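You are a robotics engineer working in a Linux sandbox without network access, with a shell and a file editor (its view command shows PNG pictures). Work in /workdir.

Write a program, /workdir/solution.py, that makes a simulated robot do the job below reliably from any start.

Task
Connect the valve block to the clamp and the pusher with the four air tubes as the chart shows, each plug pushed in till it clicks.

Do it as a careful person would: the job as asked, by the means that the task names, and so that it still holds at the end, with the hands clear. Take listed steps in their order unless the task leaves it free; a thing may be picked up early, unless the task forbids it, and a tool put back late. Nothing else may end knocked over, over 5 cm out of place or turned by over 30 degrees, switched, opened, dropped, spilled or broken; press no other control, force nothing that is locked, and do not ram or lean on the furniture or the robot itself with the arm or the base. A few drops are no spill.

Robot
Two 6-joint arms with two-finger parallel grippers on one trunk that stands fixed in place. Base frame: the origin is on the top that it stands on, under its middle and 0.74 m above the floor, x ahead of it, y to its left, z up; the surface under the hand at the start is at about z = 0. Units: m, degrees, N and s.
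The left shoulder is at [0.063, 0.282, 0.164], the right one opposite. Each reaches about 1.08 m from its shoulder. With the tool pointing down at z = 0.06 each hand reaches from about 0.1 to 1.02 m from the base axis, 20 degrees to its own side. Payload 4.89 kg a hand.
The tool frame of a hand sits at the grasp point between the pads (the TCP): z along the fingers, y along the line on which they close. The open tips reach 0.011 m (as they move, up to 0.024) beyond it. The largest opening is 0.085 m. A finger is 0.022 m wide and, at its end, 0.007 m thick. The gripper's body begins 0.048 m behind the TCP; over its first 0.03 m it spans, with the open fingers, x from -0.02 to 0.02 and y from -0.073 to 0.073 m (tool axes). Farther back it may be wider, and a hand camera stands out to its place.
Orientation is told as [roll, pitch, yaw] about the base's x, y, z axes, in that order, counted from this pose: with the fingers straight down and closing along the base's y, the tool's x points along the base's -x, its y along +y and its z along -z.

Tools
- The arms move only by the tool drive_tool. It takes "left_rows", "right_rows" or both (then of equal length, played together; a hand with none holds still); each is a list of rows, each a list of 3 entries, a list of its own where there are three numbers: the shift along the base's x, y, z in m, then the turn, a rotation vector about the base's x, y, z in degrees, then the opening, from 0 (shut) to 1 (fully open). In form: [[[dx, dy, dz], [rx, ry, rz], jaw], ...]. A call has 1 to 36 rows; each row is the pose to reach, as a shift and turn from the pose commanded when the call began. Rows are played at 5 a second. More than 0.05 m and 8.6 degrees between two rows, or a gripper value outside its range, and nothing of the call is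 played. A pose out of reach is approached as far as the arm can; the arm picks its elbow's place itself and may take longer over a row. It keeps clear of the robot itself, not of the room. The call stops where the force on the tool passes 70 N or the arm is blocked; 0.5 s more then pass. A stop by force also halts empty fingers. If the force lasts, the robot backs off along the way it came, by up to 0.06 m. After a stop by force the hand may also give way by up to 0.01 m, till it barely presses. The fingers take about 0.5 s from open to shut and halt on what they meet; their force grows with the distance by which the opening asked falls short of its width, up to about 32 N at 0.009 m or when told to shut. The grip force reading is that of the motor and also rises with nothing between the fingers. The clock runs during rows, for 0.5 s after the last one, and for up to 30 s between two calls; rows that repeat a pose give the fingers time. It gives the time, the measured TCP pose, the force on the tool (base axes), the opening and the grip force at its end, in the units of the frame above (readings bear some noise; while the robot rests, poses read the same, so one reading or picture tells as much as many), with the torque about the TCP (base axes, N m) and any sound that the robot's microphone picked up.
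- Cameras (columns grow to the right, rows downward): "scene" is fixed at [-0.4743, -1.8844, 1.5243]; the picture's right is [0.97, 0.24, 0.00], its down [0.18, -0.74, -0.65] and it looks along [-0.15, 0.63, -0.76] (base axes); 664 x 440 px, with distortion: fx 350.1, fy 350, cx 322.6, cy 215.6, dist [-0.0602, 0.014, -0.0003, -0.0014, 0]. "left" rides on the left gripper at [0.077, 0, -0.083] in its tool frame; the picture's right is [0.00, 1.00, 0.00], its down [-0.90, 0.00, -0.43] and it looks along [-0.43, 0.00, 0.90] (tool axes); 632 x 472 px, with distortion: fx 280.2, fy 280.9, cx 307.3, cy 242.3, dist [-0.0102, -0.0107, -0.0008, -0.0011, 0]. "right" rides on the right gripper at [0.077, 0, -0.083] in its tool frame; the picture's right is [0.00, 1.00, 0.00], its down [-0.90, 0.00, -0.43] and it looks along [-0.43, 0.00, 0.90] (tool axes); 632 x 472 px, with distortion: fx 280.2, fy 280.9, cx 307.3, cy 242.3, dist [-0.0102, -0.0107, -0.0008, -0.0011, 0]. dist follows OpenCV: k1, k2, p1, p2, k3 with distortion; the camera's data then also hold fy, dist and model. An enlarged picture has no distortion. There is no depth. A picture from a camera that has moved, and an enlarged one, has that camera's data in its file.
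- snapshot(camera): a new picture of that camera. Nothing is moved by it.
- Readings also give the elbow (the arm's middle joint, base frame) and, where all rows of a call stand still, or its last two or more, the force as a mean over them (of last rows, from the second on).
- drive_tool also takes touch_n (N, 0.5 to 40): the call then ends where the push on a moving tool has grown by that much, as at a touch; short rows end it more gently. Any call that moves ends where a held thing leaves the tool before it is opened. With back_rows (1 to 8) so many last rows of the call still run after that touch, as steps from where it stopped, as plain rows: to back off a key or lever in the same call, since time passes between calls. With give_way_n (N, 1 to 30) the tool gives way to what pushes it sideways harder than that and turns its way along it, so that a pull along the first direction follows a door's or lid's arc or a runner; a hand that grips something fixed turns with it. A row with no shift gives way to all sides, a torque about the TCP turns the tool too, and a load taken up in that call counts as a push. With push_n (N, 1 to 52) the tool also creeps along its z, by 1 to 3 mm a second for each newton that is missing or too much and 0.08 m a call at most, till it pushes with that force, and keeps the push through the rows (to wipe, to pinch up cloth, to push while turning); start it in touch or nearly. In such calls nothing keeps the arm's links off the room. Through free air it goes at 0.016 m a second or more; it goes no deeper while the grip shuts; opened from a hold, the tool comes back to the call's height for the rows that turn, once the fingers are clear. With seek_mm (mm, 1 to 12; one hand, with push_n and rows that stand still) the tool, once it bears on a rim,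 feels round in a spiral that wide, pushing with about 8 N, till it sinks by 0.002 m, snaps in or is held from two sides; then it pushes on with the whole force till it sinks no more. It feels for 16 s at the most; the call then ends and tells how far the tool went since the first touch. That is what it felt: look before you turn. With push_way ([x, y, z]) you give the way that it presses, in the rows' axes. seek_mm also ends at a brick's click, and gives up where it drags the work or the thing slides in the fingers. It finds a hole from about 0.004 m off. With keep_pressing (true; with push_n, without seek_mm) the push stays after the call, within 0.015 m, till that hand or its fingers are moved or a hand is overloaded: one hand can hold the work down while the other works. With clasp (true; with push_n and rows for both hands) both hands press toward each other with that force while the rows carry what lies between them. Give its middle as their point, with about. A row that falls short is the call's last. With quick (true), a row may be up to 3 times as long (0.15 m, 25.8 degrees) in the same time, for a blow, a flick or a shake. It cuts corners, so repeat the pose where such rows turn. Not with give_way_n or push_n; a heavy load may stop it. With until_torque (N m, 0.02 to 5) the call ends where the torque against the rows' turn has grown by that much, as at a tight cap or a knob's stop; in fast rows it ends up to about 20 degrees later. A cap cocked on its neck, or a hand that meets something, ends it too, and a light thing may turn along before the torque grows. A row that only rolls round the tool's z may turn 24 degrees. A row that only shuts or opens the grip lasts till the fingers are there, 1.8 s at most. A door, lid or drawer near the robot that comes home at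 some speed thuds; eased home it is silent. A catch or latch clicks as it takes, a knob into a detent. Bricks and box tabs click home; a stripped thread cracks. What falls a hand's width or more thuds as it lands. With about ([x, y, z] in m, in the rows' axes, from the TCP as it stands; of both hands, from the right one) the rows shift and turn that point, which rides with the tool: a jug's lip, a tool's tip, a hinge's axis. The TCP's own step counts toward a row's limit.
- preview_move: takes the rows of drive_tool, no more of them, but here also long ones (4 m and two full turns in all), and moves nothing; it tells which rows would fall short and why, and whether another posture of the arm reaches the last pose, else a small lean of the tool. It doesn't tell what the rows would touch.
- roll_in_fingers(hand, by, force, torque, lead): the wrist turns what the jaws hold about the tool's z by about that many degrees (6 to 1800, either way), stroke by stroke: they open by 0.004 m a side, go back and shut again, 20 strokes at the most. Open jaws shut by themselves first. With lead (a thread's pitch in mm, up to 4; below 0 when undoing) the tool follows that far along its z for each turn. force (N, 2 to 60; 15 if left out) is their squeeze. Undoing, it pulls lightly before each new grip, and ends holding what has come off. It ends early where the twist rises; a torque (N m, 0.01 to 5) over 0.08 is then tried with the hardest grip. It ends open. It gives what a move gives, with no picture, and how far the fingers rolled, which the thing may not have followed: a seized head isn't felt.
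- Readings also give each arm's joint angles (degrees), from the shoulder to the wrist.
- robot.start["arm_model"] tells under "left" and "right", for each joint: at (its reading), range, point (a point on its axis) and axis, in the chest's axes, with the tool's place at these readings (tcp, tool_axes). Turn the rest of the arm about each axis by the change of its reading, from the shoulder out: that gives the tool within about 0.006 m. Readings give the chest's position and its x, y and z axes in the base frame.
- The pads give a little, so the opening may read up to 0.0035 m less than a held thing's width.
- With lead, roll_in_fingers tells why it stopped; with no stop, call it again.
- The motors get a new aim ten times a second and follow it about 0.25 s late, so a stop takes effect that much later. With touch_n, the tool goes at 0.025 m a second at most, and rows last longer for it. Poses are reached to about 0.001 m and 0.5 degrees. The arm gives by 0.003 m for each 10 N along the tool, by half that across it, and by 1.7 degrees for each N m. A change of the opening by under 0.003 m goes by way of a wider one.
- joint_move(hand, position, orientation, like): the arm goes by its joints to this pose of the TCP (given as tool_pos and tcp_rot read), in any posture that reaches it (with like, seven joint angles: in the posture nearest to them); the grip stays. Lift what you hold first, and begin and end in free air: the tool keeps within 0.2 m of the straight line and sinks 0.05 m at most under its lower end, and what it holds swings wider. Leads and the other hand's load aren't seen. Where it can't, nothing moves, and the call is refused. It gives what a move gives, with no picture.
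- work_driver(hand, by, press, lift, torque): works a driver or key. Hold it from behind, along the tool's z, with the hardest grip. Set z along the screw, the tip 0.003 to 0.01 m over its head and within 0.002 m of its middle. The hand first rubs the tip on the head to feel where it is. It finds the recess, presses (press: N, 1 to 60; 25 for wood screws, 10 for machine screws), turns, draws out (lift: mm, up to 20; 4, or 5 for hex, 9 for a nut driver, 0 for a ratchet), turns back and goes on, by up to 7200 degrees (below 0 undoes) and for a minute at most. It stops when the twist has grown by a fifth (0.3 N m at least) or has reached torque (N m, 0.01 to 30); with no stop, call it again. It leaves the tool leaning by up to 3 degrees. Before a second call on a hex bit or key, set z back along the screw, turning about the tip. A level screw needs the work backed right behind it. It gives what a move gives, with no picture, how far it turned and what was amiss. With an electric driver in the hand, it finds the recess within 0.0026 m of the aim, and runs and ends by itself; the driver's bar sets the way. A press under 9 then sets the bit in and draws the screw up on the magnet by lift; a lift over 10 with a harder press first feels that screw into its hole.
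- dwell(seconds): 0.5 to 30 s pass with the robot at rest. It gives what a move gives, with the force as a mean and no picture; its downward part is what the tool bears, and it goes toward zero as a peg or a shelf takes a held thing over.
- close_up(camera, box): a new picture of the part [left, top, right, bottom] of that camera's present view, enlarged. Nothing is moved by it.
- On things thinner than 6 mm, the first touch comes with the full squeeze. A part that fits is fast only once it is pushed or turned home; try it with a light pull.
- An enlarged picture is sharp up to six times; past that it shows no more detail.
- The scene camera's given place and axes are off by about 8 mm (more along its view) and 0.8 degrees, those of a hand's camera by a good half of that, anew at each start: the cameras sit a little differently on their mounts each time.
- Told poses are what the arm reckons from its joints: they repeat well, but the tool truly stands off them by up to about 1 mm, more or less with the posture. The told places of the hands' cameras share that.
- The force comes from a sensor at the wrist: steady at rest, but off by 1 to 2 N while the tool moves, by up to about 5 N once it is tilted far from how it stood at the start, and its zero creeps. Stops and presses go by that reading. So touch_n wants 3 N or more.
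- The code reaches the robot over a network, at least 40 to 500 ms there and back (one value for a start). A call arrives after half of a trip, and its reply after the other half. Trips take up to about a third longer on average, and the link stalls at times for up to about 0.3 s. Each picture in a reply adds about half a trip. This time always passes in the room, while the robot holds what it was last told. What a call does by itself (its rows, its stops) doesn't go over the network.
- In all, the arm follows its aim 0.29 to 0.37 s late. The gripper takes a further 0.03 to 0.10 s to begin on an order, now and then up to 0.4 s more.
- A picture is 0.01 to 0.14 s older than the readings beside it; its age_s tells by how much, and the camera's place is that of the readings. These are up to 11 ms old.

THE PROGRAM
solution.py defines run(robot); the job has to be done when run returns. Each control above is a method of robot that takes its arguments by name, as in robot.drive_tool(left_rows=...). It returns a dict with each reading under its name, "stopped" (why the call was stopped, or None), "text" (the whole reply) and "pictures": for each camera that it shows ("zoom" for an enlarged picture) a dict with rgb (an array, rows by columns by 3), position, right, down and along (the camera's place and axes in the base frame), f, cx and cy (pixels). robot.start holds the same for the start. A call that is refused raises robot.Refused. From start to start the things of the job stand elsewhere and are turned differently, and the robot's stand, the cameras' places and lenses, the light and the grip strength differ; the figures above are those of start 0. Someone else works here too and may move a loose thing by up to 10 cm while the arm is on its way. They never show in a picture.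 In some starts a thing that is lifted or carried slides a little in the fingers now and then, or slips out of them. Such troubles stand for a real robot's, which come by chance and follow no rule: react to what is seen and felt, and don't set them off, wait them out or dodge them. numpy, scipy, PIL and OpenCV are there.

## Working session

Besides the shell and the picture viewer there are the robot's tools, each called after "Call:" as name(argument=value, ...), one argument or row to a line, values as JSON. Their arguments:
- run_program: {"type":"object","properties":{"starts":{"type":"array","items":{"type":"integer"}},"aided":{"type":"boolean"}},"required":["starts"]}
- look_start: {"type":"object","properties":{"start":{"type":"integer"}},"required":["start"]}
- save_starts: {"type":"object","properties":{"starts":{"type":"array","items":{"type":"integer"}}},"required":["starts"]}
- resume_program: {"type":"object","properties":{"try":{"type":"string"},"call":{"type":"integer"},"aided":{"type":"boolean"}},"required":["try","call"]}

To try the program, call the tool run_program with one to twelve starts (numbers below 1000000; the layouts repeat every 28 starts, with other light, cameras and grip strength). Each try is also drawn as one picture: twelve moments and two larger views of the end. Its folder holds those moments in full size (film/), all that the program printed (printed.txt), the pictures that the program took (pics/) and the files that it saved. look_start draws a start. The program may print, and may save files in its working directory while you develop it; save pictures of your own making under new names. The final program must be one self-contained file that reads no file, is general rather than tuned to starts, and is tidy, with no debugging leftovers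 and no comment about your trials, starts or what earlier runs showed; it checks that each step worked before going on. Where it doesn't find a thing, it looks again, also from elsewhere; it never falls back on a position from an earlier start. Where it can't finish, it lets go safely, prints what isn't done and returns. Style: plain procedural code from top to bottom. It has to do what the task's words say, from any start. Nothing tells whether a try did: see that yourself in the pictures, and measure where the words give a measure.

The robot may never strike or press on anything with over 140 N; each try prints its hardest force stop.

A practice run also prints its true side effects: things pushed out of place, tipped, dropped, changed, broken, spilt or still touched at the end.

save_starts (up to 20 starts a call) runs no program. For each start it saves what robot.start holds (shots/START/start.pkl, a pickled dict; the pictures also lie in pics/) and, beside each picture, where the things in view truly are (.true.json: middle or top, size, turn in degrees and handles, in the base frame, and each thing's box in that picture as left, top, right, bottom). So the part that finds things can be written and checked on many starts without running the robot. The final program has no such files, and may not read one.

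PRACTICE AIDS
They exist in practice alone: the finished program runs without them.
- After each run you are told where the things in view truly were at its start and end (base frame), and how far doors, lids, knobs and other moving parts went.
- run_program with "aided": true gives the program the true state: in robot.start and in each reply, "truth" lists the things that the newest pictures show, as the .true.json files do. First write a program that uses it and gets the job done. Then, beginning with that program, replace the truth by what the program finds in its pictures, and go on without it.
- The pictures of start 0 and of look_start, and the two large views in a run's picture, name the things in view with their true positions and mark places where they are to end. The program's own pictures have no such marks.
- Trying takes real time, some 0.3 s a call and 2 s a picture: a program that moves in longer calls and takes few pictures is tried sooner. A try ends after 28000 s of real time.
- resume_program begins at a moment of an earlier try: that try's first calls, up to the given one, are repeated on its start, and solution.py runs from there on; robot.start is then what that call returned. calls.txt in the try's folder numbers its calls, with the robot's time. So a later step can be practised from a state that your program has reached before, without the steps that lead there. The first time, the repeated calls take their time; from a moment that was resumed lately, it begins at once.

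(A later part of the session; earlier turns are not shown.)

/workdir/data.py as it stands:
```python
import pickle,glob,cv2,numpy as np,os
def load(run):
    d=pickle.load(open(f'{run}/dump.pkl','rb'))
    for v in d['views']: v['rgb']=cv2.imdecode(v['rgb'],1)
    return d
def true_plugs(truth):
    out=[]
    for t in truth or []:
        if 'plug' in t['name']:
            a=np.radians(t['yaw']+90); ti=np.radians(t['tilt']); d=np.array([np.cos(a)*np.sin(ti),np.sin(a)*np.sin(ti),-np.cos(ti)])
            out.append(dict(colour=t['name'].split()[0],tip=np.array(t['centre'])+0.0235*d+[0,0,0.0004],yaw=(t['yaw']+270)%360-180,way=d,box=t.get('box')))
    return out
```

```bash
cd /workdir && cat runs/014_start1/log.txt | cut -c1-260
```

```text
calibrated right 6 33 [0.3544 -0.0695 0.0405] [0.0031 -0.0009 0.0078 -0 0.0073 0.0043] 0.1771
calibrated left 6 36 [0.3537 -0.0712 0.0127] [-0.001 -0.0019 -0.0006 -0.0089 0.0067 -0.0013] 0.09653
 move (4, black, PUSHER OPEN) 13 {hand:right, point:[0.204 -0.0995 0.0075], yaw:-27.78, lean:(0, 0), opening:0.032, at:0, port:PUSHER OPEN, cost:0.1158} None
  hover (([-0.0003 0.0005 0], -1.545))
  gap 0.0168
  carried None 0.0168 [-0.1 -0.3 0] 
  tip [-0.0006 0.141 0.3015] [30 0 -17.7] ([31.1 -0.7 -17.5], -0)
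  in False 0.00474 [-4.3 -1.8 2] 
  home True 0.01214 [-1.4 0.2 0] snap [12.14 -0.644 0.5063]
 move (4, black, PUSHER OPEN) 16 {hand:right, point:[0.2365 -0.1147 0.0075], yaw:55.21, lean:(0, 0), opening:0.032, at:0.306, port:4, cost:0.1104} None
  hover (([-0.0001 0.0011 0], 0.8913))
  gap 0.0168
  carried None 0.0168 [-0.3 -0.1 -0.1] 
  tip [0.0191 0.5625 -3.016] [30 0 -17.7] ([28.8 0.4 -19.3], -9)
  in False 0.005096 [-2.6 -0.2 -3] 
  home True 0.009796 [-0.9 0.2 -3.4]  [9.796 0.4804 -2.306]
  pull stopped in row 5 (right hand): the force on the tool changed by as much as was asked; the commanded pose now lies on the row's line, as far along as the tool got 0.008896 [-3.4 0.4 -2.3]
 move (3, blue, PUSHER SHUT) 19 {hand:right, point:[0.2031 -0.2006 0.003], yaw:8.109, lean:(0, 0), opening:0.022, at:0.228, port:None, cost:2.16} ([0.2031 -0.0206 0.003], 8.109)
  gap 0.0048
  carried None 0.0048 [-0.2 -0.2 -0.6] 
 not found from (-0.1075, 0.03, 0.27) 5 1
 not found from (-0.27, 0.02, 0.31) 4 1
 not found from (0, 0.06, 0.31) 6 2
 not found from (-0.1075, 0.08, 0.2) 4 1
 not found from (0.15, 0.03, 0.3) 6 1
 not found from (-0.1675, 0.02, 0.38) 4 1
 not found from (0.1075, 0.03, 0.27) 6 1
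 not found from (0.27, 0.02, 0.31) 6 1
 not found from (0, 0.06, 0.31) 6 2
 not found from (0.1075, 0.08, 0.2) 6 1
 not found from (-0.15, 0.03, 0.3) 5 1
 not found from (0.1675, 0.02, 0.38) 6 2
 move (1, black, CLAMP OPEN) 32 {hand:right, point:[0.2394 0.2018 0.0075], yaw:61.28, lean:(0, 0), opening:0.032, at:0.282, port:1, cost:0.5057} None
  hover (([-0 0.0005 0], -1.126))
  gap 0.0168
  carried None 0.0168 [-0.3 0.2 -0.6] 
  tip [0.0047 0.4865 -3.184] [30 0 -17.7] ([29.2 -0.2 -19.8], -0)
  in False 0.005703 [-3.8 0.9 -2.1] 
  home False 0.0155 [-19.4 0.3 1.1] snap [15.5 0.6899 0.4684]
  refused right (0, 8) [0.1977 0.2044 0.0075] 67.86 None
 move (1, black, CLAMP OPEN) 35 {hand:left, point:[0.1977 0.2044 0.0075], yaw:67.86, lean:(12, 8), opening:0.032, at:0.294, port:CLAMP OPEN, cost:0.9857} None
  hover (([-0.0009 -0.0015 0], -1.607))
  gap 0.0156
  carried None 0.0151 [0.3 -0.6 -0.6] 
  tip [-0.0254 -1.998 0.1559] [29.34 0.8681 -16.76] ([31.9 -1.4 -16.4], 7)
  in False 0.004638 [-5.6 1.2 1.4] 
  home True 0.007538 [0 0 -1]  [7.538 0.0748 0.1898]
  pull stopped in row 6 (left hand): the force on the tool changed by as much as was asked; the commanded pose now lies on the row's line, as far along as the tool got 0.006238 [-1 -0.3 1.1]
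 not found from (-0.1075, 0.03, 0.27) 4 2
 not found from (-0.27, 0.02, 0.31) 4 1
 not found from (0, 0.06, 0.31) 4 2
 not found from (-0.1075, 0.08, 0.2) 4 1
 not found from (0.15, 0.03, 0.3) 4 1
 not found from (-0.1675, 0.02, 0.38) 4 2
 not found from (0.1075, 0.03, 0.27) 4 2
 not found from (0.27, 0.02, 0.31) 4 1
 not found from (0, 0.06, 0.31) 4 2
 not found from (0.1075, 0.08, 0.2) 4 1
 not found from (-0.15, 0.03, 0.3) 4 2
 not found from (0.1675, 0.02, 0.38) 5 1
 not found from (-0.1075, 0.03, 0.27) 4 2
 not found from (-0.27, 0.02, 0.31) 4 1
 not found from (0, 0.06, 0.31) 4 2
 not found from (-0.1075, 0.08, 0.2) 4 1
 not found from (0.15, 0.03, 0.3) 4 1
 not found from (-0.1675, 0.02, 0.38) 4 2
 not found from (0.1075, 0.03, 0.27) 4 2
 not found from (0.27, 0.02, 0.31) 4 1
 not found from (0, 0.06, 0.31) 4 2
 not found from (0.1075, 0.08, 0.2) 4 1
 not found from (-0.15, 0.03, 0.3) 4 2
 not found from (0.1675, 0.02, 0.38) 5 1
```

```bash
cd /workdir && for r in runs/014_*; do echo "== $r"; grep -n -B3 -A2 -E "^  (home|in) " $r/log.txt | grep -E "in True|home .*\]  \[|pull|home False" | cut -c1-150 | sed 's/the force on the tool changed.*got//'; done; grep -h "^  home" runs/014_*/log.txt | wc -l; grep -h "^  home" runs/014_*/log.txt | grep -c snap
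```

```text
== runs/014_start0
16:  home True 0.01165 [7 1.3 -2.9]  [11.65 0.2508 -0.9464]
17-  pull stopped in row 7 (right hand): the force on the tool changed by as much as was asked; the commanded pose now lies on the row's line, as far 
45:  in True -0.0002192 [-0.6 -0.2 -0.4] 
== runs/014_start1
16:  home True 0.009796 [-0.9 0.2 -3.4]  [9.796 0.4804 -2.306]
17-  pull stopped in row 5 (right hand): the force on the tool changed by as much as was asked; the commanded pose now lies on the row's line, as far 
39:  home False 0.0155 [-19.4 0.3 1.1] snap [15.5 0.6899 0.4684]
47:  home True 0.007538 [0 0 -1]  [7.538 0.0748 0.1898]
48-  pull stopped in row 6 (left hand): the force on the tool changed by as much as was asked; the commanded pose now lies on the row's line, as far a
== runs/014_start10
== runs/014_start11
== runs/014_start13
24:  in True -0.00127 [0.2 0.5 -0.1] 
65:  in True 0.003944 [1.7 0.2 0.8] 
66:  home True 0.005944 [-0.6 -0.3 0.3]  [5.944 0.7404 0.7144]
67-  pull None -0.002656 [-0.4 0.3 0.7]
76:  in True -0.0005714 [-0.7 -0.4 0.9] 
80:  home True 0.008566 [-0.8 0.2 0.9]  [8.566 -0.268 0.3432]
81-  pull stopped in row 5 (left hand): the force on the tool changed by as much as was asked; the commanded pose now lies on the row's line, as far a
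== runs/014_start2
9:  home False 0.01549 [-18.9 -0.6 3.3] snap [15.48 0.3488 -0.3326]
16:  home False 0.01531 [-18.8 0.2 1.4] snap [15.31 0.6268 -0.5894]
23:  home False 0.01564 [-18.5 -0.1 3.7] snap [15.64 0.1974 -0.0077]
30:  home False 0.0147 [-18.4 -0.7 3] snap [14.7 0.0829 -0.2286]
39:  home False 0.01522 [-18.9 -1.6 2.2] snap [15.22 0.6948 0.2252]
46:  home False 0.01636 [-16.6 -0.4 1.3] snap [16.36 0.0514 -0.4315]
56:  home False 0.01543 [-18.5 0 1.8] snap [15.43 0.7043 -0.7242]
== runs/014_start20
56:  in True -0.0006836 [0.6 2.2 1.9] 
== runs/014_start24
9:  home False 0.01542 [-17.5 0.1 1.4] snap [15.42 -0.2238 -1.038]
19:  home False 0.01504 [-17.9 0.2 0.9] snap [15.04 0.0022 -0.8067]
28:  home False 0.01587 [-18.1 -0.9 2.5] snap [15.87 0.4132 0.4158]
38:  home False 0.01534 [-17.7 0.3 2.6] snap [15.34 0.1765 0.5123]
45:  home False 0.01557 [-17.4 1 2.7] snap [15.57 0.1731 -0.4459]
52:  home False 0.01563 [-16.6 2.1 3.9] snap [15.63 -0.5253 -1.051]
66:  home False 0.01489 [-17.2 0.9 3.5] snap [14.89 0.3542 -0.3773]
77:  home False 0.01586 [-16.1 0.4 3.8] snap [15.86 0.0586 -0.6639]
== runs/014_start3
23:  home False 0.01407 [-19.4 -1.1 3.9] snap [14.07 -0.0723 -0.1278]
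30:  home False 0.01477 [-19.7 -2.5 2.2] snap [14.77 -0.8302 -0.7597]
37:  home False 0.01472 [-19.6 1 2.1] snap [14.72 0.2863 -0.839]
44:  home False 0.01481 [-20 4.8 1.6] snap [14.81 0.7834 -1.601]
51:  home False 0.01494 [-19.4 2.1 3] snap [14.94 0.505 -0.8208]
57:  in True 0.0002296 [0 0.3 -1] 
== runs/014_start4
9:  home False 0.01537 [-17.7 -0.9 4.3] snap [15.37 0.3318 -0.744]
16:  home False 0.01451 [-19.3 2.5 3.3] snap [14.51 0.5769 -0.4284]
26:  home False 0.01528 [-19.4 2.8 2.6] snap [15.28 0.4968 0.1781]
33:  home False 0.01552 [-18.8 -3.3 3.2] snap [15.52 -0.1684 -0.3166]
== runs/014_start5
== runs/014_start7
88
83
```

```bash
cd /workdir && ls runs/014_start0; head -c 1500 runs/014_start0/calls.txt; echo; grep -n -i -E "touch" runs/014_start0/calls.txt | head -20 | cut -c1-300
```

```text
calls.txt
dump.pkl
film
film.png
log.txt
pics
printed.txt
solution.py
1 2.4 s drive_tool
2 5.1 s drive_tool
3 5.4 s snapshot
4 5.9 s preview_move
5 7.8 s drive_tool
6 8.0 s snapshot
7 8.5 s preview_move
8 10.6 s drive_tool
9 10.8 s snapshot
10 11.3 s preview_move
11 14.3 s drive_tool
12 14.6 s snapshot
13 15.0 s preview_move
14 17.1 s drive_tool
15 17.4 s snapshot
16 17.9 s preview_move
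17 19.7 s drive_tool
18 20.2 s snapshot
19 20.6 s preview_move
20 23.3 s drive_tool
21 23.6 s snapshot
22 27.9 s drive_tool
23 28.1 s preview_move
24 31.8 s drive_tool
25 32.0 s snapshot
26 32.5 s preview_move
27 34.6 s drive_tool
28 34.8 s snapshot
29 35.3 s preview_move
30 38.4 s drive_tool
31 38.6 s snapshot
32 39.1 s preview_move
33 41.2 s drive_tool
34 41.4 s snapshot
35 41.9 s preview_move
36 43.8 s drive_tool
37 44.1 s snapshot
38 44.5 s preview_move
39 47.2 s drive_tool
40 47.5 s snapshot
41 52.5 s drive_tool
42 55.6 s drive_tool
43 55.9 s snapshot
44 58.5 s drive_tool
45 58.7 s snapshot
46 60.0 s preview_move
47 62.4 s drive_tool
48 62.7 s snapshot
49 64.2 s drive_tool
50 66.9 s drive_tool
51 68.3 s drive_tool
52 70.8 s drive_tool
53 71.1 s close_up
54 73.8 s drive_tool
55 76.4 s drive_tool
56 77.8 s drive_tool
57 79.3 s drive_tool
58 81.3 s drive_tool
59 81.5 s snapshot
60 82.9 s preview_move
61 86.0 s drive_tool
62 86.3 s snapshot
63 87.6 s drive_tool
64 90.1 s drive_tool
65 91.5 s drive_tool
66 94.9 s drive_tool
67 95.1 s close_up
68 97.8 s drive_tool
69 100.1 s drive_tool
70 102.2 s drive_tool
71 104.1 s drive_tool
72 105.6 s drive_tool
73 107.7 s d
```

```bash
cd /workdir && python - <<'E'
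from data import *; from build import *
g=lib()
d=load('runs/014_start0')
for v in d['views'][17:24]: print(v['n'],v['by'],v['tool'][0].round(3),v['seated'])
fx=d['job']['fixture']['right']
ims=[]
for n in (20,22,len(d['views'])-2,len(d['views'])-1):
    v=d['views'][n]
    c=g['project'](v,g['port_place'](fx,'3')).astype(int)
    im=cv2.copyMakeBorder(v['rgb'][:,:,::-1],100,100,100,100,0)[c[1]+50:c[1]+170,c[0]+20:c[0]+180]
    ims.append(cv2.resize(im,None,fx=5,fy=5,interpolation=cv2.INTER_CUBIC))
cv2.imwrite('tmp/m.png',np.vstack([np.hstack(ims[:2]),np.hstack(ims[2:])]))
E
```

```text
17 survey [ 0.375 -0.077  0.27 ] {'PUSHER SHUT': 'blue'}
18 take [0.263 0.047 0.085] {'PUSHER SHUT': 'blue'}
19 tip_error [0.363 0.005 0.068] {'PUSHER SHUT': 'blue'}
20 survey [0.378 0.138 0.271] {'PUSHER SHUT': 'blue', '3': 'blue'}
21 survey [0.386 0.27  0.303] {'PUSHER SHUT': 'blue', '3': 'blue'}
22 survey [0.345 0.03  0.31 ] {'PUSHER SHUT': 'blue', '3': 'blue'}
23 take [ 0.289 -0.195  0.085] {'PUSHER SHUT': 'blue', '3': 'blue'}
```

View /workdir/tmp/m.png

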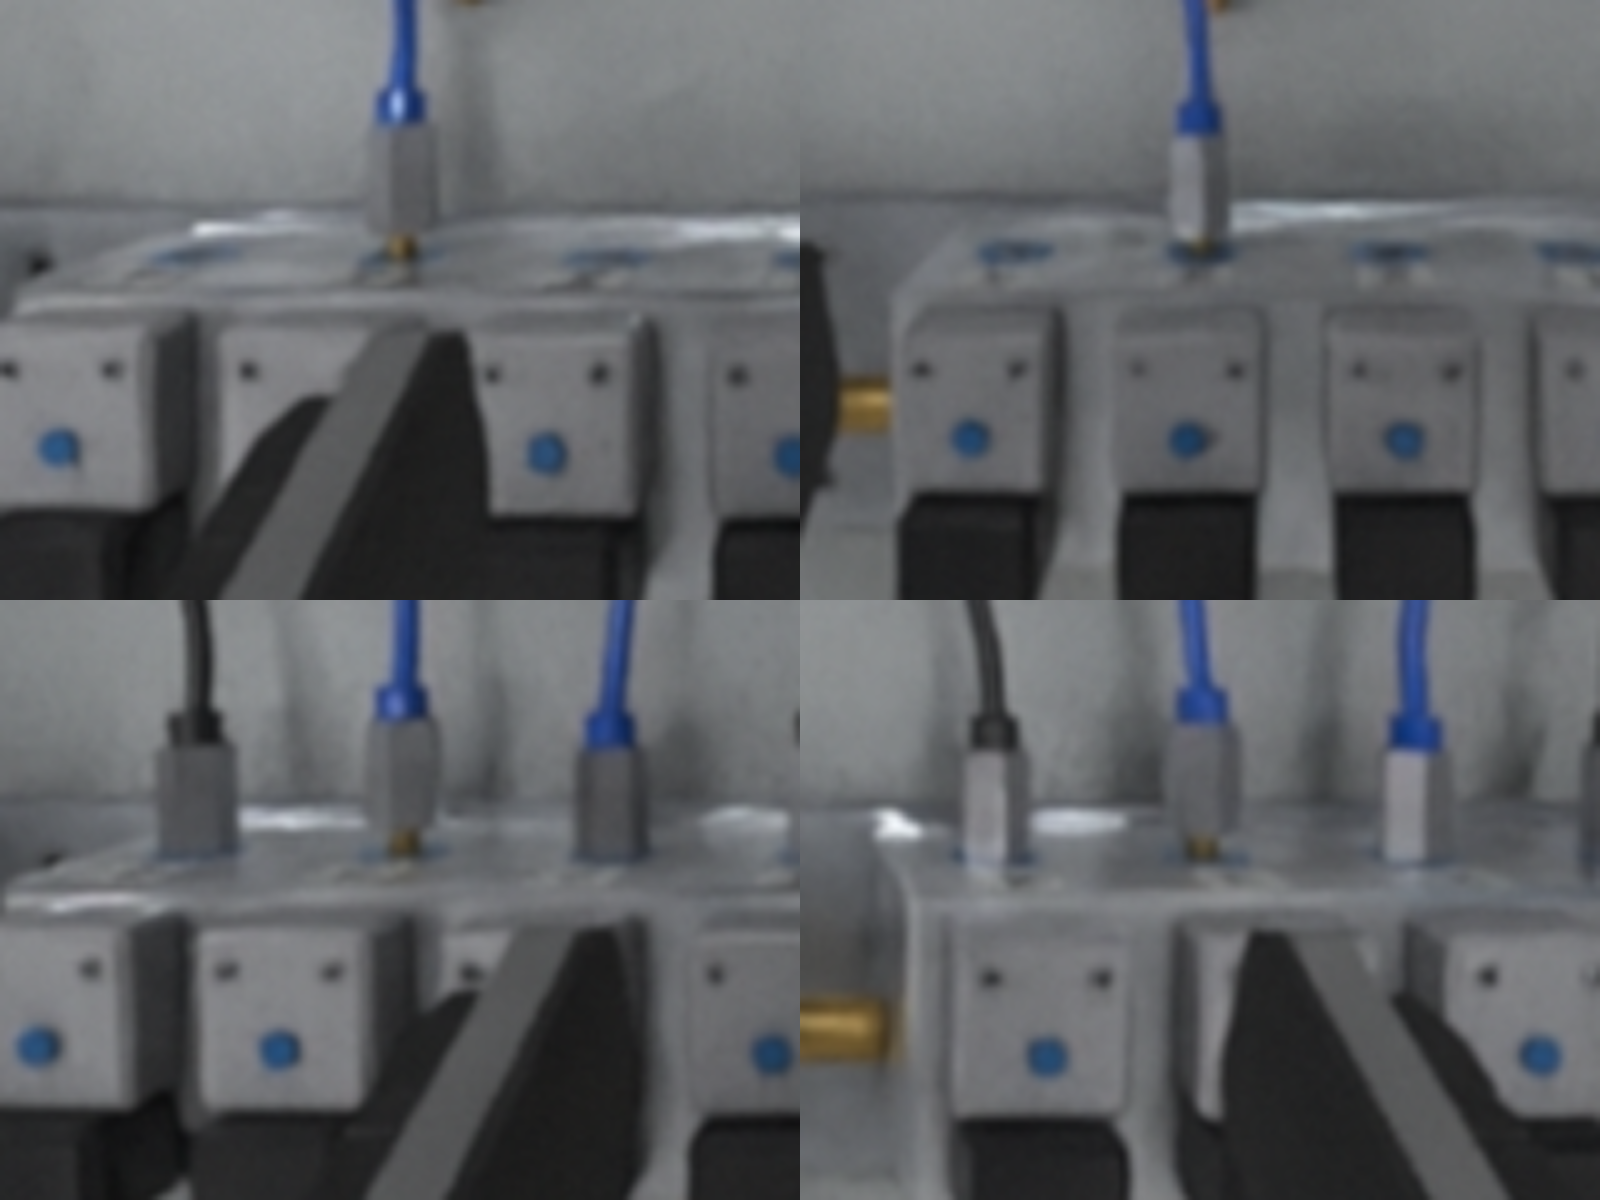

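```bash
cd /workdir && for s in 0 1 13; do grep close_up runs/014_start$s/calls.txt | tr '\n' ';'; echo; done; sed -n 56,90p runs/014_start13/log.txt | cut -c1-200
cat > solution.py <<'E'
import numpy as np
def run(robot):
    r = robot.start
    hand = "left" if r["left_finger_gap"] < 0.03 else "right"
    def show(tag, r):
        print(tag, r[hand+"_tool_pos"], r[hand+"_contact_force"], r[hand+"_torque"], r[hand+"_finger_gap"], r.get("heard"), bool(r.get("stopped")),
              [(t["centre"], t["tilt"]) for t in r.get("truth", []) if "plug" in t["name"] and np.linalg.norm(np.array(t["centre"])-r[hand+"_tool_pos"])<0.04])
    show("start", r)
    for k in range(9):
        r = robot.drive_tool(**{hand+"_rows": [[[0.001,0,0],[0,0,0],0],[[0.002,0,0],[0,0,0],0],[[0.002,0,0],[0,0,0],0],[[0.002,0,0],[0,0,0],0]]})
        show(k, r)
        if r.get("heard") or r[hand+"_contact_force"][0] < -45: break
E
```

```text
53 71.1 s close_up;67 95.1 s close_up;86 131.6 s close_up;119 190.4 s close_up;134 221.0 s close_up;137 225.0 s close_up;151 248.2 s close_up;184 305.2 s close_up;199 333.5 s close_up;
51 65.7 s close_up;65 88.2 s close_up;115 174.5 s close_up;132 205.3 s close_up;
51 60.6 s close_up;98 140.2 s close_up;101 143.7 s close_up;126 183.0 s close_up;140 205.7 s close_up;154 227.1 s close_up;169 253.2 s close_up;183 275.4 s close_up;188 283.8 s close_up;202 309.2 s close_up;205 312.8 s close_up;220 334.9 s close_up;
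  carried None 0.0164 [-0.3 -0.3 0.3] 
  tip [-0.0068 1.126 0.8263] [30 0 -17.7] ([30.2 0.2 -15.8], 1)
  in False 0.004594 [-4.9 0.9 0.6] 
  home True 0.01449 [-2.1 -0.2 0.7] snap [14.49 0.3465 -0.5687]
 move (1, black, CLAMP OPEN) 36 {hand:left, point:[0.224 0.308 0.0075], yaw:-35.66, lean:(12, 0), opening:0.032, at:0, port:1, cost:0.3713} None
  hover (([0.0003 -0.0001 0], -0.8302))
  gap 0.017
  carried None 0.0167 [-0.7 0.3 0.8] 
  tip [0.0137 1.706 -0.0568] [29.34 -0 -13.63] ([31.7 0.2 -13.6], 7)
  in True 0.003944 [1.7 0.2 0.8] 
  home True 0.005944 [-0.6 -0.3 0.3]  [5.944 0.7404 0.7144]
  pull None -0.002656 [-0.4 0.3 0.7]
  carried None 0.0167 [-0.1 0.4 0.4] 
  tip [-1.106 1.18 8.5] [23.53 -0 -14.87] ([30.8 0.3 -13.4], 8)
  carried None 0.0167 [-0.2 -1 0.4] 
 move (1, black, CLAMP OPEN) 40 {hand:left, point:[0.2213 0.3039 0.0075], yaw:-42.2, lean:(12, 0), opening:0.032, at:0, port:1, cost:1.184} None
  hover (([-0.0005 -0.0003 0], -1.057))
  gap 0.0167
  carried None 0.0167 [-0.7 -0.4 0.8] 
  tip [-0.1134 1.084 0.852] [29.34 0 -13.63] ([31.1 -0.5 -13.2], 7)
  in True -0.0005714 [-0.7 -0.4 0.9] 
  carried None 0.0167 [0 0.2 0.8] 
  tip [-0.0458 1.305 0.3924] [29.9 0 -13.51] ([31.5 0.4 -12.8], 7)
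  in False 0.003966 [-7.6 -0.3 2.4] 
  home True 0.008566 [-0.8 0.2 0.9]  [8.566 -0.268 0.3432]
  pull stopped in row 5 (left hand): the force on the tool changed by as much as was asked; the commanded pose now lies on the row's line, as far along as the tool got 0.007866 [-0.3 0.3 1.3]
 move (1, black, CLAMP OPEN) 44 {hand:left, point:[0.3211 0.3003 0.0075], yaw:34.41, lean:(0, 0), opening:0.032, at:0.306, port:CLAMP OPEN, cost:0.06883} None
  hover (([-0.0001 0.0003 0], -1.232))
  gap 0.0164
  carried None 0.0164 [-0.4 -0.5 0.3] 
  tip [0.0064 1.265 1.221] [30 -0 -17.7] ([30.2 0.1 -15.9], -0)
  in False 0.005201 [-5.4 -0.1 -0.4] 
  home True 0.0143 [-1.8 -0.1 0.9] snap [14.3 0.535 -1.636]
```

Call:
resume_program(
  try="014_start0",
  call=69,
  aided=true,
)

```text
start 0: the program ran to its end; ended at 109 s after 5 calls; force stops 0; side effects: plug tb blue0 b is still touched; picture: runs/015_start0/film.png
truly, at the start (base frame, m): blue air tube middle [0.222, -0.033, 0.006]; blue tube plug middle [0.328, -0.067, 0.007], turned -62.0 degrees; blue tube plug middle [0.263, 0.073, 0.007], turned -66.0 degrees; blue air tube middle [0.194, -0.249, 0.003]; blue tube plug middle [0.247, -0.35, 0.007], turned -108.0 degrees; blue tube plug middle [0.296, -0.198, 0.007], turned -108.0 degrees; black air tube middle [0.214, 0.389, 0.003]; black tube plug middle [0.279, 0.296, 0.007], turned -101.0 degrees; black air tube middle [0.233, -0.06, 0.003]; black tube plug middle [0.305, -0.145, 0.007], turned -93.0 degrees; black tube plug middle [0.322, 0.009, 0.007], turned -97.0 degrees; tubing chart middle [0.66, 0.028, 0.133], turned -87.0 degrees
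truly, at the end (base frame, m): blue air tube middle [0.313, -0.078, 0.048]; blue tube plug middle [0.394, -0.16, 0.05], turned -90.0 degrees; blue tube plug middle [0.394, 0.005, 0.052], turned -89.0 degrees; black air tube middle [0.233, -0.06, 0.003]; black tube plug middle [0.305, -0.145, 0.007], turned -93.0 degrees; black tube plug middle [0.322, 0.009, 0.007], turned -97.0 degrees; tubing chart middle [0.66, 0.028, 0.133], turned -87.0 degrees
start [0.3868, 0.0044, 0.0689] [7.0, 1.3, -2.9] [0.04, -0.21, 0.04] 0.0168 None True [([0.392, 0.005, 0.052], 85)]
0 [0.3869, 0.0044, 0.069] [0.4, 0.3, -2.6] [0.03, -0.13, 0.04] 0.0168 None False [([0.392, 0.005, 0.052], 85)]
1 [0.387, 0.0044, 0.069] [-6.6, 2.2, -2.3] [-0.02, 0.06, 0.06] 0.0168 None False [([0.392, 0.005, 0.052], 85)]
2 [0.3871, 0.0045, 0.0691] [-12.9, -0.1, -0.5] [-0.03, 0.06, 0.01] 0.0168 None False [([0.393, 0.005, 0.052], 85)]
3 [0.3875, 0.0048, 0.0688] [-15.2, -1.5, -0.3] [-0.03, 0.13, -0.01] 0.0168 None False [([0.393, 0.005, 0.052], 85)]
4 [0.3888, 0.0046, 0.069] [-18.7, 0.6, 0.5] [0.0, 0.17, 0.01] 0.0168 snap False [([0.394, 0.005, 0.052], 85)]
```

Call:
resume_program(
  try="014_start1",
  call=67,
  aided=true,
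)

```text
start 1: the program ran to its end; ended at 104 s after 7 calls; force stops 0; side effects: plug tb black1 b is still touched; picture: runs/016_start1/film.png
truly, at the start (base frame, m): blue air tube middle [0.192, 0.057, 0.003]; blue tube plug middle [0.226, -0.037, 0.007], turned -112.0 degrees; blue tube plug middle [0.293, 0.056, 0.007], turned -139.0 degrees; blue air tube middle [0.178, -0.266, 0.003]; blue tube plug middle [0.228, -0.369, 0.007], turned -109.0 degrees; blue tube plug middle [0.281, -0.218, 0.007], turned -109.0 degrees; black air tube middle [0.147, 0.194, 0.003]; black tube plug middle [0.243, 0.208, 0.007], turned -30.0 degrees; black tube plug middle [0.169, 0.295, 0.007], turned -59.0 degrees; black air tube middle [0.176, 0.006, 0.006]; black tube plug middle [0.211, -0.103, 0.007], turned -118.0 degrees; black tube plug middle [0.282, 0.036, 0.007], turned -122.0 degrees; parts bin middle [0.6, -0.55, 0.063], turned -93.0 degrees; tubing chart middle [0.605, -0.107, 0.133], turned -93.0 degrees
truly, at the end (base frame, m): blue air tube middle [0.197, -0.033, 0.003]; blue tube plug middle [0.239, -0.159, 0.007], turned -125.0 degrees; blue tube plug middle [0.295, 0.051, 0.007], turned -90.0 degrees; blue air tube middle [0.178, -0.266, 0.003]; blue tube plug middle [0.228, -0.369, 0.007], turned -109.0 degrees; blue tube plug middle [0.281, -0.218, 0.007], turned -109.0 degrees; black air tube middle [0.147, 0.194, 0.003]; black tube plug middle [0.243, 0.208, 0.007], turned -30.0 degrees; black air tube middle [0.269, -0.243, 0.049]; black tube plug middle [0.345, -0.34, 0.05], turned -90.0 degrees; black tube plug middle [0.343, -0.145, 0.052], turned -88.0 degrees; tubing chart middle [0.605, -0.107, 0.133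], turned -93.0 degrees
start [0.3341, -0.1452, 0.0689] [-0.9, 0.2, -3.4] [0.02, -0.07, 0.05] 0.0168 None True [([0.339, -0.145, 0.053], 81)]
0 [0.334, -0.1452, 0.0688] [-3.4, 1.1, -5.2] [-0.05, 0.04, 0.05] 0.0168 None False [([0.339, -0.145, 0.053], 81)]
1 [0.3341, -0.1451, 0.0689] [-9.4, -1.2, -2.9] [-0.05, 0.11, 0.0] 0.0168 None False [([0.339, -0.145, 0.053], 81)]
2 [0.3342, -0.1452, 0.069] [-16.2, -0.9, -1.5] [0.01, 0.16, 0.03] 0.0168 None False [([0.339, -0.145, 0.053], 81)]
3 [0.3347, -0.1453, 0.069] [-21.3, 0.2, -0.3] [-0.01, 0.24, 0.04] 0.0168 None False [([0.339, -0.145, 0.053], 80)]
4 [0.3354, -0.1452, 0.0692] [-27.0, 1.4, 0.5] [0.01, 0.3, 0.07] 0.0168 None False [([0.34, -0.145, 0.053], 80)]
5 [0.3365, -0.1452, 0.0686] [-28.8, -0.5, 0.3] [-0.09, 0.28, 0.01] 0.0168 None False [([0.341, -0.145, 0.053], 81)]
6 [0.3402, -0.1452, 0.0674] [-22.7, -0.8, -3.2] [-0.01, 0.17, 0.01] 0.0163 snap False [([0.343, -0.145, 0.052], 83)]
```

Call:
resume_program(
  try="014_start1",
  call=134,
  aided=true,
)

```text
start 1: the program ran to its end; ended at 223 s after 8 calls; force stops 0; side effects: plug tb black0 b is still touched; picture: runs/017_start1/film.png
truly, at the start (base frame, m): blue air tube middle [0.192, 0.057, 0.003]; blue tube plug middle [0.226, -0.037, 0.007], turned -112.0 degrees; blue tube plug middle [0.293, 0.056, 0.007], turned -139.0 degrees; blue air tube middle [0.178, -0.266, 0.003]; blue tube plug middle [0.228, -0.369, 0.007], turned -109.0 degrees; blue tube plug middle [0.281, -0.218, 0.007], turned -109.0 degrees; black air tube middle [0.147, 0.194, 0.003]; black tube plug middle [0.243, 0.208, 0.007], turned -30.0 degrees; black tube plug middle [0.169, 0.295, 0.007], turned -59.0 degrees; black air tube middle [0.176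, 0.006, 0.006]; black tube plug middle [0.211, -0.103, 0.007], turned -118.0 degrees; black tube plug middle [0.282, 0.036, 0.007], turned -122.0 degrees; parts bin middle [0.6, -0.55, 0.063], turned -93.0 degrees; tubing chart middle [0.605, -0.107, 0.133], turned -93.0 degrees
truly, at the end (base frame, m): blue air tube middle [0.197, -0.033, 0.003]; blue tube plug middle [0.239, -0.159, 0.007], turned -125.0 degrees; blue tube plug middle [0.295, 0.051, 0.007], turned -90.0 degrees; blue air tube middle [0.168, -0.084, 0.006]; blue tube plug middle [0.188, -0.21, 0.007], turned -133.0 degrees; blue tube plug middle [0.282, -0.031, 0.007], turned -105.0 degrees; black air tube middle [0.27, 0.102, 0.038]; black tube plug middle [0.344, 0.005, 0.05], turned -90.0 degrees; black tube plug middle [0.343, 0.2, 0.047], turned -95.0 degrees; black air tube middle [0.266, -0.246, 0.042]; black tube plug middle [0.345, -0.34, 0.05], turned -90.0 degrees; black tube plug middle [0.338, -0.146, 0.05], turned -86.0 degrees; tubing chart middle [0.605, -0.107, 0.133], turned -93.0 degrees
start [0.3332, 0.2003, 0.0693] [0.0, 0.0, -1.0] [0.03, 0.17, 0.03] 0.0148 None True [([0.34, 0.2, 0.047], 99)]
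0 [0.333, 0.2002, 0.0691] [-6.3, 0.6, 1.5] [0.09, 0.22, 0.05] 0.0148 None False [([0.34, 0.2, 0.047], 99)]
1 [0.333, 0.2002, 0.0692] [-12.8, 2.2, 3.9] [0.01, 0.26, 0.08] 0.0148 None False [([0.34, 0.2, 0.047], 99)]
2 [0.3332, 0.2003, 0.0693] [-19.8, -0.2, 5.7] [0.06, 0.3, 0.02] 0.0148 None False [([0.34, 0.2, 0.047], 99)]
3 [0.3337, 0.2003, 0.0693] [-24.2, 0.2, 7.2] [0.08, 0.37, 0.03] 0.0148 None False [([0.34, 0.2, 0.047], 99)]
4 [0.3347, 0.2001, 0.069] [-26.2, 1.2, 7.8] [0.01, 0.53, 0.05] 0.0148 None False [([0.34, 0.2, 0.047], 99)]
5 [0.3355, 0.2001, 0.0689] [-28.8, 1.4, 8.6] [0.03, 0.63, 0.06] 0.0148 None False [([0.341, 0.2, 0.047], 99)]
6 [0.3371, 0.2003, 0.069] [-31.1, -1.7, 8.9] [0.03, 0.76, -0.01] 0.0148 None False [([0.342, 0.2, 0.047], 99)]
7 [0.3391, 0.2003, 0.0689] [-32.8, -1.4, 8.9] [0.0, 0.78, 0.0] 0.0148 snap False [([0.343, 0.2, 0.047], 99)]
```

```bash
cd /workdir && for s in 5 7 11; do echo "== $s"; grep -v -E "^  (hover|gap|carried|tip|in |home)" runs/014_start$s/log.txt | cut -c1-230 | uniq | head -60; done
```

```text
== 5
calibrated right 6 34 [0.4048 0.0281 0.0223] [-0.0017 -0.0001 0.004 0.0004 0.0041 0.0002] 0.2197
calibrated left 6 36 [0.4053 0.0285 0.0073] [-0.0017 0.0037 -0.0067 -0.0046 0.0041 0.0064] 0.09376
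 move (4, black, PUSHER OPEN) 13 {hand:right, point:[0.3225 0.0117 0.0075], yaw:-10.41, lean:(0, 0), opening:0.032, at:0.276, port:4, cost:0.02082} None
 move (4, black, PUSHER OPEN) 16 {hand:right, point:[0.3345 -0.2124 0.0075], yaw:-18.18, lean:(0, 0), opening:0.032, at:0.294, port:PUSHER OPEN, cost:0.03636} None
 move (3, blue, PUSHER SHUT) 19 {hand:right, point:[0.3174 0.0831 0.0075], yaw:19.74, lean:(0, 0), opening:0.032, at:0.288, port:PUSHER SHUT, cost:0.07259} None
 move (3, blue, PUSHER SHUT) 22 {hand:right, point:[0.2797 0.0359 0.0075], yaw:51.05, lean:(0, 0), opening:0.032, at:0.3, port:3, cost:0.1021} None
 not found from (0.1075, 0.03, 0.27) 3 2
 not found from (0.27, 0.02, 0.31) 2 1
 not found from (0, 0.06, 0.31) 3 3
 not found from (0.1075, 0.08, 0.2) 2 1
 move (2, blue, CLAMP SHUT) 29 {hand:right, point:[0.3723 -0.4206 0.0075], yaw:13.24, lean:(0, 0), opening:0.032, at:0.282, port:None, cost:2.307} ([0.2823 -0.5706 0.0075], 13.24)
 not found from (0.1075, 0.03, 0.27) 2 2
 not found from (0.27, 0.02, 0.31) 2 1
 not found from (0, 0.06, 0.31) 3 3
 not found from (0.1075, 0.08, 0.2) 2 1
 not found from (-0.15, 0.03, 0.3) 3 2
 not found from (0.1675, 0.02, 0.38) 2 2
 move (1, black, CLAMP OPEN) 37 {hand:right, point:[0.2489 0.3097 0.0075], yaw:-31.05, lean:(0, 0), opening:0.032, at:0, port:1, cost:0.5653} None
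 move (1, black, CLAMP OPEN) 40 {hand:left, point:[0.2913 0.3031 0.0075], yaw:47.84, lean:(0, 0), opening:0.032, at:0.294, port:CLAMP OPEN, cost:0.2457} None
 not found from (0.1075, 0.03, 0.27) 0 3
 not found from (0.27, 0.02, 0.31) 0 1
 not found from (0, 0.06, 0.31) 1 3
 not found from (0.1075, 0.08, 0.2) 0 2
 not found from (-0.15, 0.03, 0.3) 1 3
 not found from (0.1675, 0.02, 0.38) 0 1
 not found from (0.1075, 0.03, 0.27) 0 3
 not found from (0.27, 0.02, 0.31) 0 1
 not found from (0, 0.06, 0.31) 1 3
 not found from (0.1075, 0.08, 0.2) 0 2
 not found from (-0.15, 0.03, 0.3) 1 3
 not found from (0.1675, 0.02, 0.38) 0 1
== 7
calibrated right 6 34 [0.4044 0.0805 -0.009] [-0.0013 -0.0012 0.0059 -0.0001 0.0133 -0.006] 0.09652
calibrated left 6 34 [0.4037 0.079 0.0035] [0.0042 0.0004 -0.0014 0.0002 -0.002 0.0039] 0.0759
 move (4, black, PUSHER OPEN) 13 {hand:right, point:[0.2767 0.0604 0.0075], yaw:5.638, lean:(0, 0), opening:0.032, at:0, port:4, cost:0.02171} None
 move (4, black, PUSHER OPEN) 16 {hand:right, point:[0.3367 -0.1503 0.0075], yaw:-11.45, lean:(0, 0), opening:0.025, at:0.294, port:PUSHER OPEN, cost:0.5028} None
 move (3, blue, PUSHER SHUT) 19 {hand:right, point:[0.2887 0.0114 0.0075], yaw:-9.345, lean:(0, 0), opening:0.032, at:0, port:PUSHER SHUT, cost:0.052} None
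 move (3, blue, PUSHER SHUT) 22 {hand:right, point:[0.2982 0.0852 0.0075], yaw:42.68, lean:(0, 0), opening:0.032, at:0.3, port:3, cost:0.1205} None
 not found from (0.1075, 0.03, 0.27) 3 2
 not found from (0.27, 0.02, 0.31) 2 2
 move (2, blue, CLAMP SHUT) 27 {hand:right, point:[0.2482 -0.1508 0.003], yaw:-7.115, lean:(0, 0), opening:0.022, at:0.246, port:None, cost:2.168} ([0.2182 -0.2108 0.003], -7.115)
 not found from (0.1075, 0.03, 0.27) 2 2
 not found from (0.27, 0.02, 0.31) 2 2
 move (2, blue, CLAMP SHUT) 30 {hand:right, point:[0.2702 -0.2209 0.0075], yaw:-24.37, lean:(0, 0), opening:0.032, at:0.288, port:CLAMP SHUT, cost:1.118} None
 move (2, blue, CLAMP SHUT) 33 {hand:right, point:[0.2748 0.0746 0.0075], yaw:-51.58, lean:(0, 0), opening:0.032, at:0.294, port:2, cost:0.1528} None
  refused left (0, 0) [0.3477 0.3237 0.0075] 28.74 None
  refused left (-6, 0) [0.3477 0.3237 0.0075] 28.74 None
  refused right (0, 0) [0.3477 0.3237 0.0075] 28.74 None
  refused right (-6, 0) [0.3477 0.3237 0.0075] 28.74 None
  refused left (0, 8) [0.3477 0.3237 0.0075] 28.74 None
  refused left (0, -8) [0.3477 0.3237 0.0075] 28.74 None
  refused right (-12, 0) [0.3477 0.3237 0.0075] 28.74 None
  refused left (6, -8) [0.3477 0.3237 0.0075] 28.74 None
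  refused left (-6, 8) [0.3477 0.3237 0.0075] 28.74 None
  refused right (0, 8) [0.3477 0.3237 0.0075] 28.74 None
  refused right (0, -8) [0.3477 0.3237 0.0075] 28.74 None
  refused left (-12, 8) [0.3477 0.3237 0.0075] 28.74 None
  refused right (6, -8) [0.3477 0.3237 0.0075] 28.74 None
  refused right (-6, 8) [0.3477 0.3237 0.0075] 28.74 None
  refused right (-6, -8) [0.3477 0.3237 0.0075] 28.74 None
  refused left (0, 0) [0.3477 0.3237 0.0075] 28.74 ([0.3177 0.3237 0.0075], 28.74)
  refused right (-12, 8) [0.3477 0.3237 0.0075] 28.74 None
  refused right (-12, -8) [0.3477 0.3237 0.0075] 28.74 None
  refused right (0, 0) [0.3477 0.3237 0.0075] 28.74 ([0.3177 0.3237 0.0075], 28.74)
  refused right (0, 0) [0.2828 0.2987 0.003] 0.539 ([0.2528 0.2987 0.003], 0.539)
  refused right (0, 0) [0.3006 0.3008 0.003] 12.54 ([0.2706 0.3008 0.003], 12.54)
  refused right (-12, 0) [0.3477 0.3237 0.0075] 28.74 ([0.3177 0.3237 0.0075], 28.74)
  refused left (12, 0) [0.2828 0.2987 0.003] 0.539 ([0.2528 0.2987 0.003], 0.539)
  refused right (0, 0) [0.2649 0.301 0.003] -12.96 ([0.2649 0.331 0.003], -12.96)
  refused left (12, 0) [0.3006 0.3008 0.003] 12.54 ([0.2706 0.3008 0.003], 12.54)
  refused left (12, 0) [0.2649 0.301 0.003] -12.96 ([0.2349 0.301 0.003], -12.96)
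  refused right (12, 0) [0.2828 0.2987 0.003] 0.539 ([0.2528 0.2987 0.003], 0.539)
  refused left (12, 0) [0.2478 0.3064 0.003] -21.96 ([0.2178 0.3064 0.003], -21.96)
  refused right (-22, 0) [0.3477 0.3237 0.0075] 28.74 ([0.3177 0.3237 0.0075], 28.74)
  refused right (0, 8) [0.2722 0.4631 0.0075] 30.54 None
 no move
  refused left (0, 0) [0.3474 0.3235 0.0075] 28.84 None
  refused left (-6, 0) [0.3474 0.3235 0.0075] 28.84 None
  refused right (0, 0) [0.3474 0.3235 0.0075] 28.84 None
  refused right (-6, 0) [0.3474 0.3235 0.0075] 28.84 None
  refused left (0, 8) [0.3474 0.3235 0.0075] 28.84 None
  refused left (0, -8) [0.3474 0.3235 0.0075] 28.84 None
  refused right (-12, 0) [0.3474 0.3235 0.0075] 28.84 None
  refused left (6, -8) [0.3474 0.3235 0.0075] 28.84 None
  refused left (-6, 8) [0.3474 0.3235 0.0075] 28.84 None
  refused right (0, 8) [0.3474 0.3235 0.0075] 28.84 None
  refused right (0, -8) [0.3474 0.3235 0.0075] 28.84 None
  refused left (-12, 8) [0.3474 0.3235 0.0075] 28.84 None
  refused right (6, -8) [0.3474 0.3235 0.0075] 28.84 None
  refused right (-6, 8) [0.3474 0.3235 0.0075] 28.84 None
  refused right (-6, -8) [0.3474 0.3235 0.0075] 28.84 None
  refused left (0, 0) [0.3474 0.3235 0.0075] 28.84 ([0.3174 0.3235 0.0075], 28.84)
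== 11
calibrated right 6 34 [0.3046 -0.0184 0.0064] [-0.0004 -0.0014 0.0047 -0.0118 0.0016 -0.0029] 0.09619
calibrated left 6 34 [0.3035 -0.0194 -0.0017] [0.0008 0.0011 -0.0036 0.001 -0.0019 0.0106] 0.1131
 move (4, black, PUSHER OPEN) 13 {hand:right, point:[0.1977 -0.2165 0.0075], yaw:1.391, lean:(6, 0), opening:0.032, at:0, port:PUSHER OPEN, cost:0.1528} None
 move (4, black, PUSHER OPEN) 16 {hand:right, point:[0.2005 -0.083 0.0075], yaw:46.1, lean:(0, 0), opening:0.032, at:0.3, port:4, cost:0.0922} None
 move (3, blue, PUSHER SHUT) 19 {hand:right, point:[0.1317 -0.136 0.003], yaw:15.43, lean:(12, 0), opening:0.022, at:0.192, port:None, cost:1.967} ([0.1317 0.014 0.003], 15.43)
 move (3, blue, PUSHER SHUT) 20 {hand:right, point:[0.2317 -0.0093 0.0075], yaw:-31.4, lean:(0, 0), opening:0.032, at:0.282, port:3, cost:0.0628} None
 move (3, blue, PUSHER SHUT) 23 {hand:right, point:[0.1395 -0.223 0.0075], yaw:-59.54, lean:(-6, -8), opening:0.032, at:0.294, port:PUSHER SHUT, cost:0.6691} None
 move (1, black, CLAMP OPEN) 27 {hand:right, point:[0.1825 0.1295 0.0075], yaw:31.69, lean:(6, 0), opening:0.032, at:0, port:1, cost:2.302} None
  refused left (12, 0) [0.1401 0.1059 0.008] -51.38 ([0.2008 0.1368 0.008], -96.38)
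  refused left (12, 0) [0.1298 0.1208 0.003] -57.88 ([0.2037 0.1525 0.003], -102.9)
 move (1, black, CLAMP OPEN) 30 {hand:right, point:[0.1401 0.1059 0.008], yaw:-51.38, lean:(25, 0), opening:0.022, at:0.156, port:None, cost:2.592} ([0.2008 0.1368 0.008], -96.38)
 move (1, black, CLAMP OPEN) 31 {hand:left, point:[0.2655 0.2239 0.0075], yaw:6.054, lean:(0, 0), opening:0.032, at:0.3, port:CLAMP OPEN, cost:0.1621} None
 move (2, blue, CLAMP SHUT) 34 {hand:left, point:[0.1632 0.0392 0.0075], yaw:-17, lean:(0, 0), opening:0.032, at:0, port:2, cost:0.9199} None
  refused left (0, 0) [0.1565 0.0718 0.008] -61.95 ([0.1689 0.0816 0.008], -71.95)
 move (2, blue, CLAMP SHUT) 37 {hand:left, point:[0.1565 0.0718 0.008], yaw:-61.95, lean:(12, 0), opening:0.022, at:0.156, port:None, cost:1.88} ([0.1387 0.0082 0.008], -16.95)
 move (2, blue, CLAMP SHUT) 38 {hand:left, point:[0.1333 0.0374 0.008], yaw:-30.98, lean:(12, 0), opening:0.022, at:0.156, port:None, cost:2.067} ([0.1291 0.0222 0.008], -20.98)
 move (2, blue, CLAMP SHUT) 39 {hand:left, point:[0.1307 0.0301 0.008], yaw:-29.14, lean:(12, 0), opening:0.022, at:0.156, port:None, cost:2.464} ([0.1278 0.0145 0.008], -19.14)
 move (2, blue, CLAMP SHUT) 40 {hand:left, point:[0.1307 0.0313 0.008], yaw:-29.17, lean:(12, 0), opening:0.022, at:0.156, port:None, cost:2.864} ([0.1276 0.0157 0.008], -19.17)
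 move (2, blue, CLAMP SHUT) 41 {hand:left, point:[0.1297 0.0292 0.008], yaw:-27.63, lean:(12, 0), opening:0.022, at:0.156, port:None, cost:3.261} ([0.127 0.0135 0.008], -17.63)
 move (2, blue, CLAMP SHUT) 42 {hand:left, point:[0.1297 0.0293 0.008], yaw:-26.19, lean:(12, 0), opening:0.022, at:0.156, port:None, cost:3.658} ([0.1269 0.0135 0.008], -16.19)
 move (2, blue, CLAMP SHUT) 43 {hand:left, point:[0.13 0.0285 0.008], yaw:-27.59, lean:(12, 0), opening:0.022, at:0.156, port:None, cost:4.061} ([0.1273 0.0128 0.008], -17.59)
 move (2, blue, CLAMP SHUT) 44 {hand:left, point:[0.1299 0.0285 0.008], yaw:-27.6, lean:(12, 0), opening:0.022, at:0.156, port:None, cost:4.461} ([0.1272 0.0128 0.008], -17.6)
 move (2, blue, CLAMP SHUT) 45 {hand:left, point:[0.13 0.0286 0.008], yaw:-27.65, lean:(12, 0), opening:0.022, at:0.156, port:None, cost:4.861} ([0.1273 0.0129 0.008], -17.65)
 move (2, blue, CLAMP SHUT) 46 {hand:left, point:[0.1292 0.0275 0.008], yaw:-23.31, lean:(12, 0), opening:0.022, at:0.156, port:None, cost:5.253} ([0.1268 0.0116 0.008], -13.31)
 move (2, blue, CLAMP SHUT) 47 {hand:left, point:[0.1291 0.0263 0.008], yaw:-23.23, lean:(12, 0), opening:0.022, at:0.156, port:None, cost:5.652} ([0.1269 0.0104 0.008], -13.23)
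 move (2, blue, CLAMP SHUT) 48 {hand:left, point:[0.1289 0.0263 0.008], yaw:-21.85, lean:(12, 0), opening:0.022, at:0.156, port:None, cost:6.05} ([0.1267 0.0104 0.008], -11.85)
 move (2, blue, CLAMP SHUT) 49 {hand:left, point:[0.1289 0.0258 0.008], yaw:-23.23, lean:(12, 0), opening:0.022, at:0.156, port:None, cost:6.452} ([0.1267 0.01 0.008], -13.23)
 move (2, blue, CLAMP SHUT) 50 {hand:left, point:[0.1286 0.0257 0.008], yaw:-23.18, lean:(12, 0), opening:0.022, at:0.156, port:None, cost:6.853} ([0.1265 0.0098 0.008], -13.18)
 move (2, blue, CLAMP SHUT) 51 {hand:left, point:[0.1282 0.0241 0.008], yaw:-23.17, lean:(12, 0), opening:0.022, at:0.156, port:None, cost:7.253} ([0.1263 0.0082 0.008], -13.17)
 move (2, blue, CLAMP SHUT) 52 {hand:left, point:[0.1291 0.0262 0.008], yaw:-23.22, lean:(12, 0), opening:0.022, at:0.156, port:None, cost:1.652} ([0.1269 0.0104 0.008], -13.22)
 move (2, blue, CLAMP SHUT) 53 {hand:left, point:[0.1291 0.0256 0.008], yaw:-23.2, lean:(12, 0), opening:0.022, at:0.156, port:None, cost:2.052} ([0.127 0.0098 0.008], -13.2)
 move (2, blue, CLAMP SHUT) 54 {hand:left, point:[0.1291 0.0256 0.008], yaw:-23.22, lean:(12, 0), opening:0.022, at:0.156, port:None, cost:2.452} ([0.127 0.0098 0.008], -13.22)
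 move (2, blue, CLAMP SHUT) 55 {hand:left, point:[0.1286 0.0252 0.008], yaw:-23.25, lean:(12, 0), opening:0.022, at:0.156, port:None, cost:2.853} ([0.1266 0.0093 0.008], -13.25)
 move (2, blue, CLAMP SHUT) 56 {hand:left, point:[0.1281 0.024 0.008], yaw:-21.8, lean:(12, 0), opening:0.022, at:0.156, port:None, cost:3.25} ([0.1263 0.0081 0.008], -11.8)
 move (2, blue, CLAMP SHUT) 57 {hand:left, point:[0.1286 0.0252 0.008], yaw:-23.2, lean:(12, 0), opening:0.022, at:0.156, port:None, cost:3.652} ([0.1266 0.0093 0.008], -13.2)
 move (2, blue, CLAMP SHUT) 58 {hand:left, point:[0.1282 0.024 0.008], yaw:-20.36, lean:(12, 0), opening:0.022, at:0.156, port:None, cost:4.047} ([0.1264 0.008 0.008], -10.36)
 move (2, blue, CLAMP SHUT) 59 {hand:left, point:[0.128 0.0241 0.008], yaw:-20.38, lean:(12, 0), opening:0.022, at:0.156, port:None, cost:4.447} ([0.1262 0.0082 0.008], -10.38)
 move (2, blue, CLAMP SHUT) 60 {hand:left, point:[0.1272 0.0231 0.008], yaw:-24.51, lean:(12, 0), opening:0.022, at:0.156, port:None, cost:4.856} ([0.1255 0.007 0.008], -14.51)
 move (2, blue, CLAMP SHUT) 61 {hand:left, point:[0.1281 0.0247 0.008], yaw:-21.8, lean:(12, 0), opening:0.022, at:0.156, port:None, cost:5.25} ([0.1262 0.0087 0.008], -11.8)
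 move (2, blue, CLAMP SHUT) 62 {hand:left, point:[0.1278 0.0236 0.008], yaw:-21.78, lean:(12, 0), opening:0.022, at:0.156, port:None, cost:5.65} ([0.126 0.0075 0.008], -11.78)
 move (2, blue, CLAMP SHUT) 63 {hand:left, point:[0.1287 0.0251 0.008], yaw:-21.79, lean:(12, 0), opening:0.022, at:0.156, port:None, cost:6.05} ([0.1267 0.0092 0.008], -11.79)
 move (2, blue, CLAMP SHUT) 64 {hand:left, point:[0.1284 0.0247 0.008], yaw:-23.16, lean:(12, 0), opening:0.022, at:0.156, port:None, cost:6.452} ([0.1265 0.0087 0.008], -13.16)
 move (2, blue, CLAMP SHUT) 65 {hand:left, point:[0.1283 0.0252 0.008], yaw:-21.8, lean:(12, 0), opening:0.022, at:0.156, port:None, cost:6.85} ([0.1263 0.0093 0.008], -11.8)
 move (2, blue, CLAMP SHUT) 66 {hand:left, point:[0.1282 0.0247 0.008], yaw:-23.18, lean:(12, 0), opening:0.022, at:0.156, port:None, cost:7.253} ([0.1262 0.0087 0.008], -13.18)
 move (2, blue, CLAMP SHUT) 67 {hand:left, point:[0.129 0.0257 0.008], yaw:-23.23, lean:(12, 0), opening:0.022, at:0.156, port:None, cost:7.652} ([0.1268 0.0099 0.008], -13.23)
```

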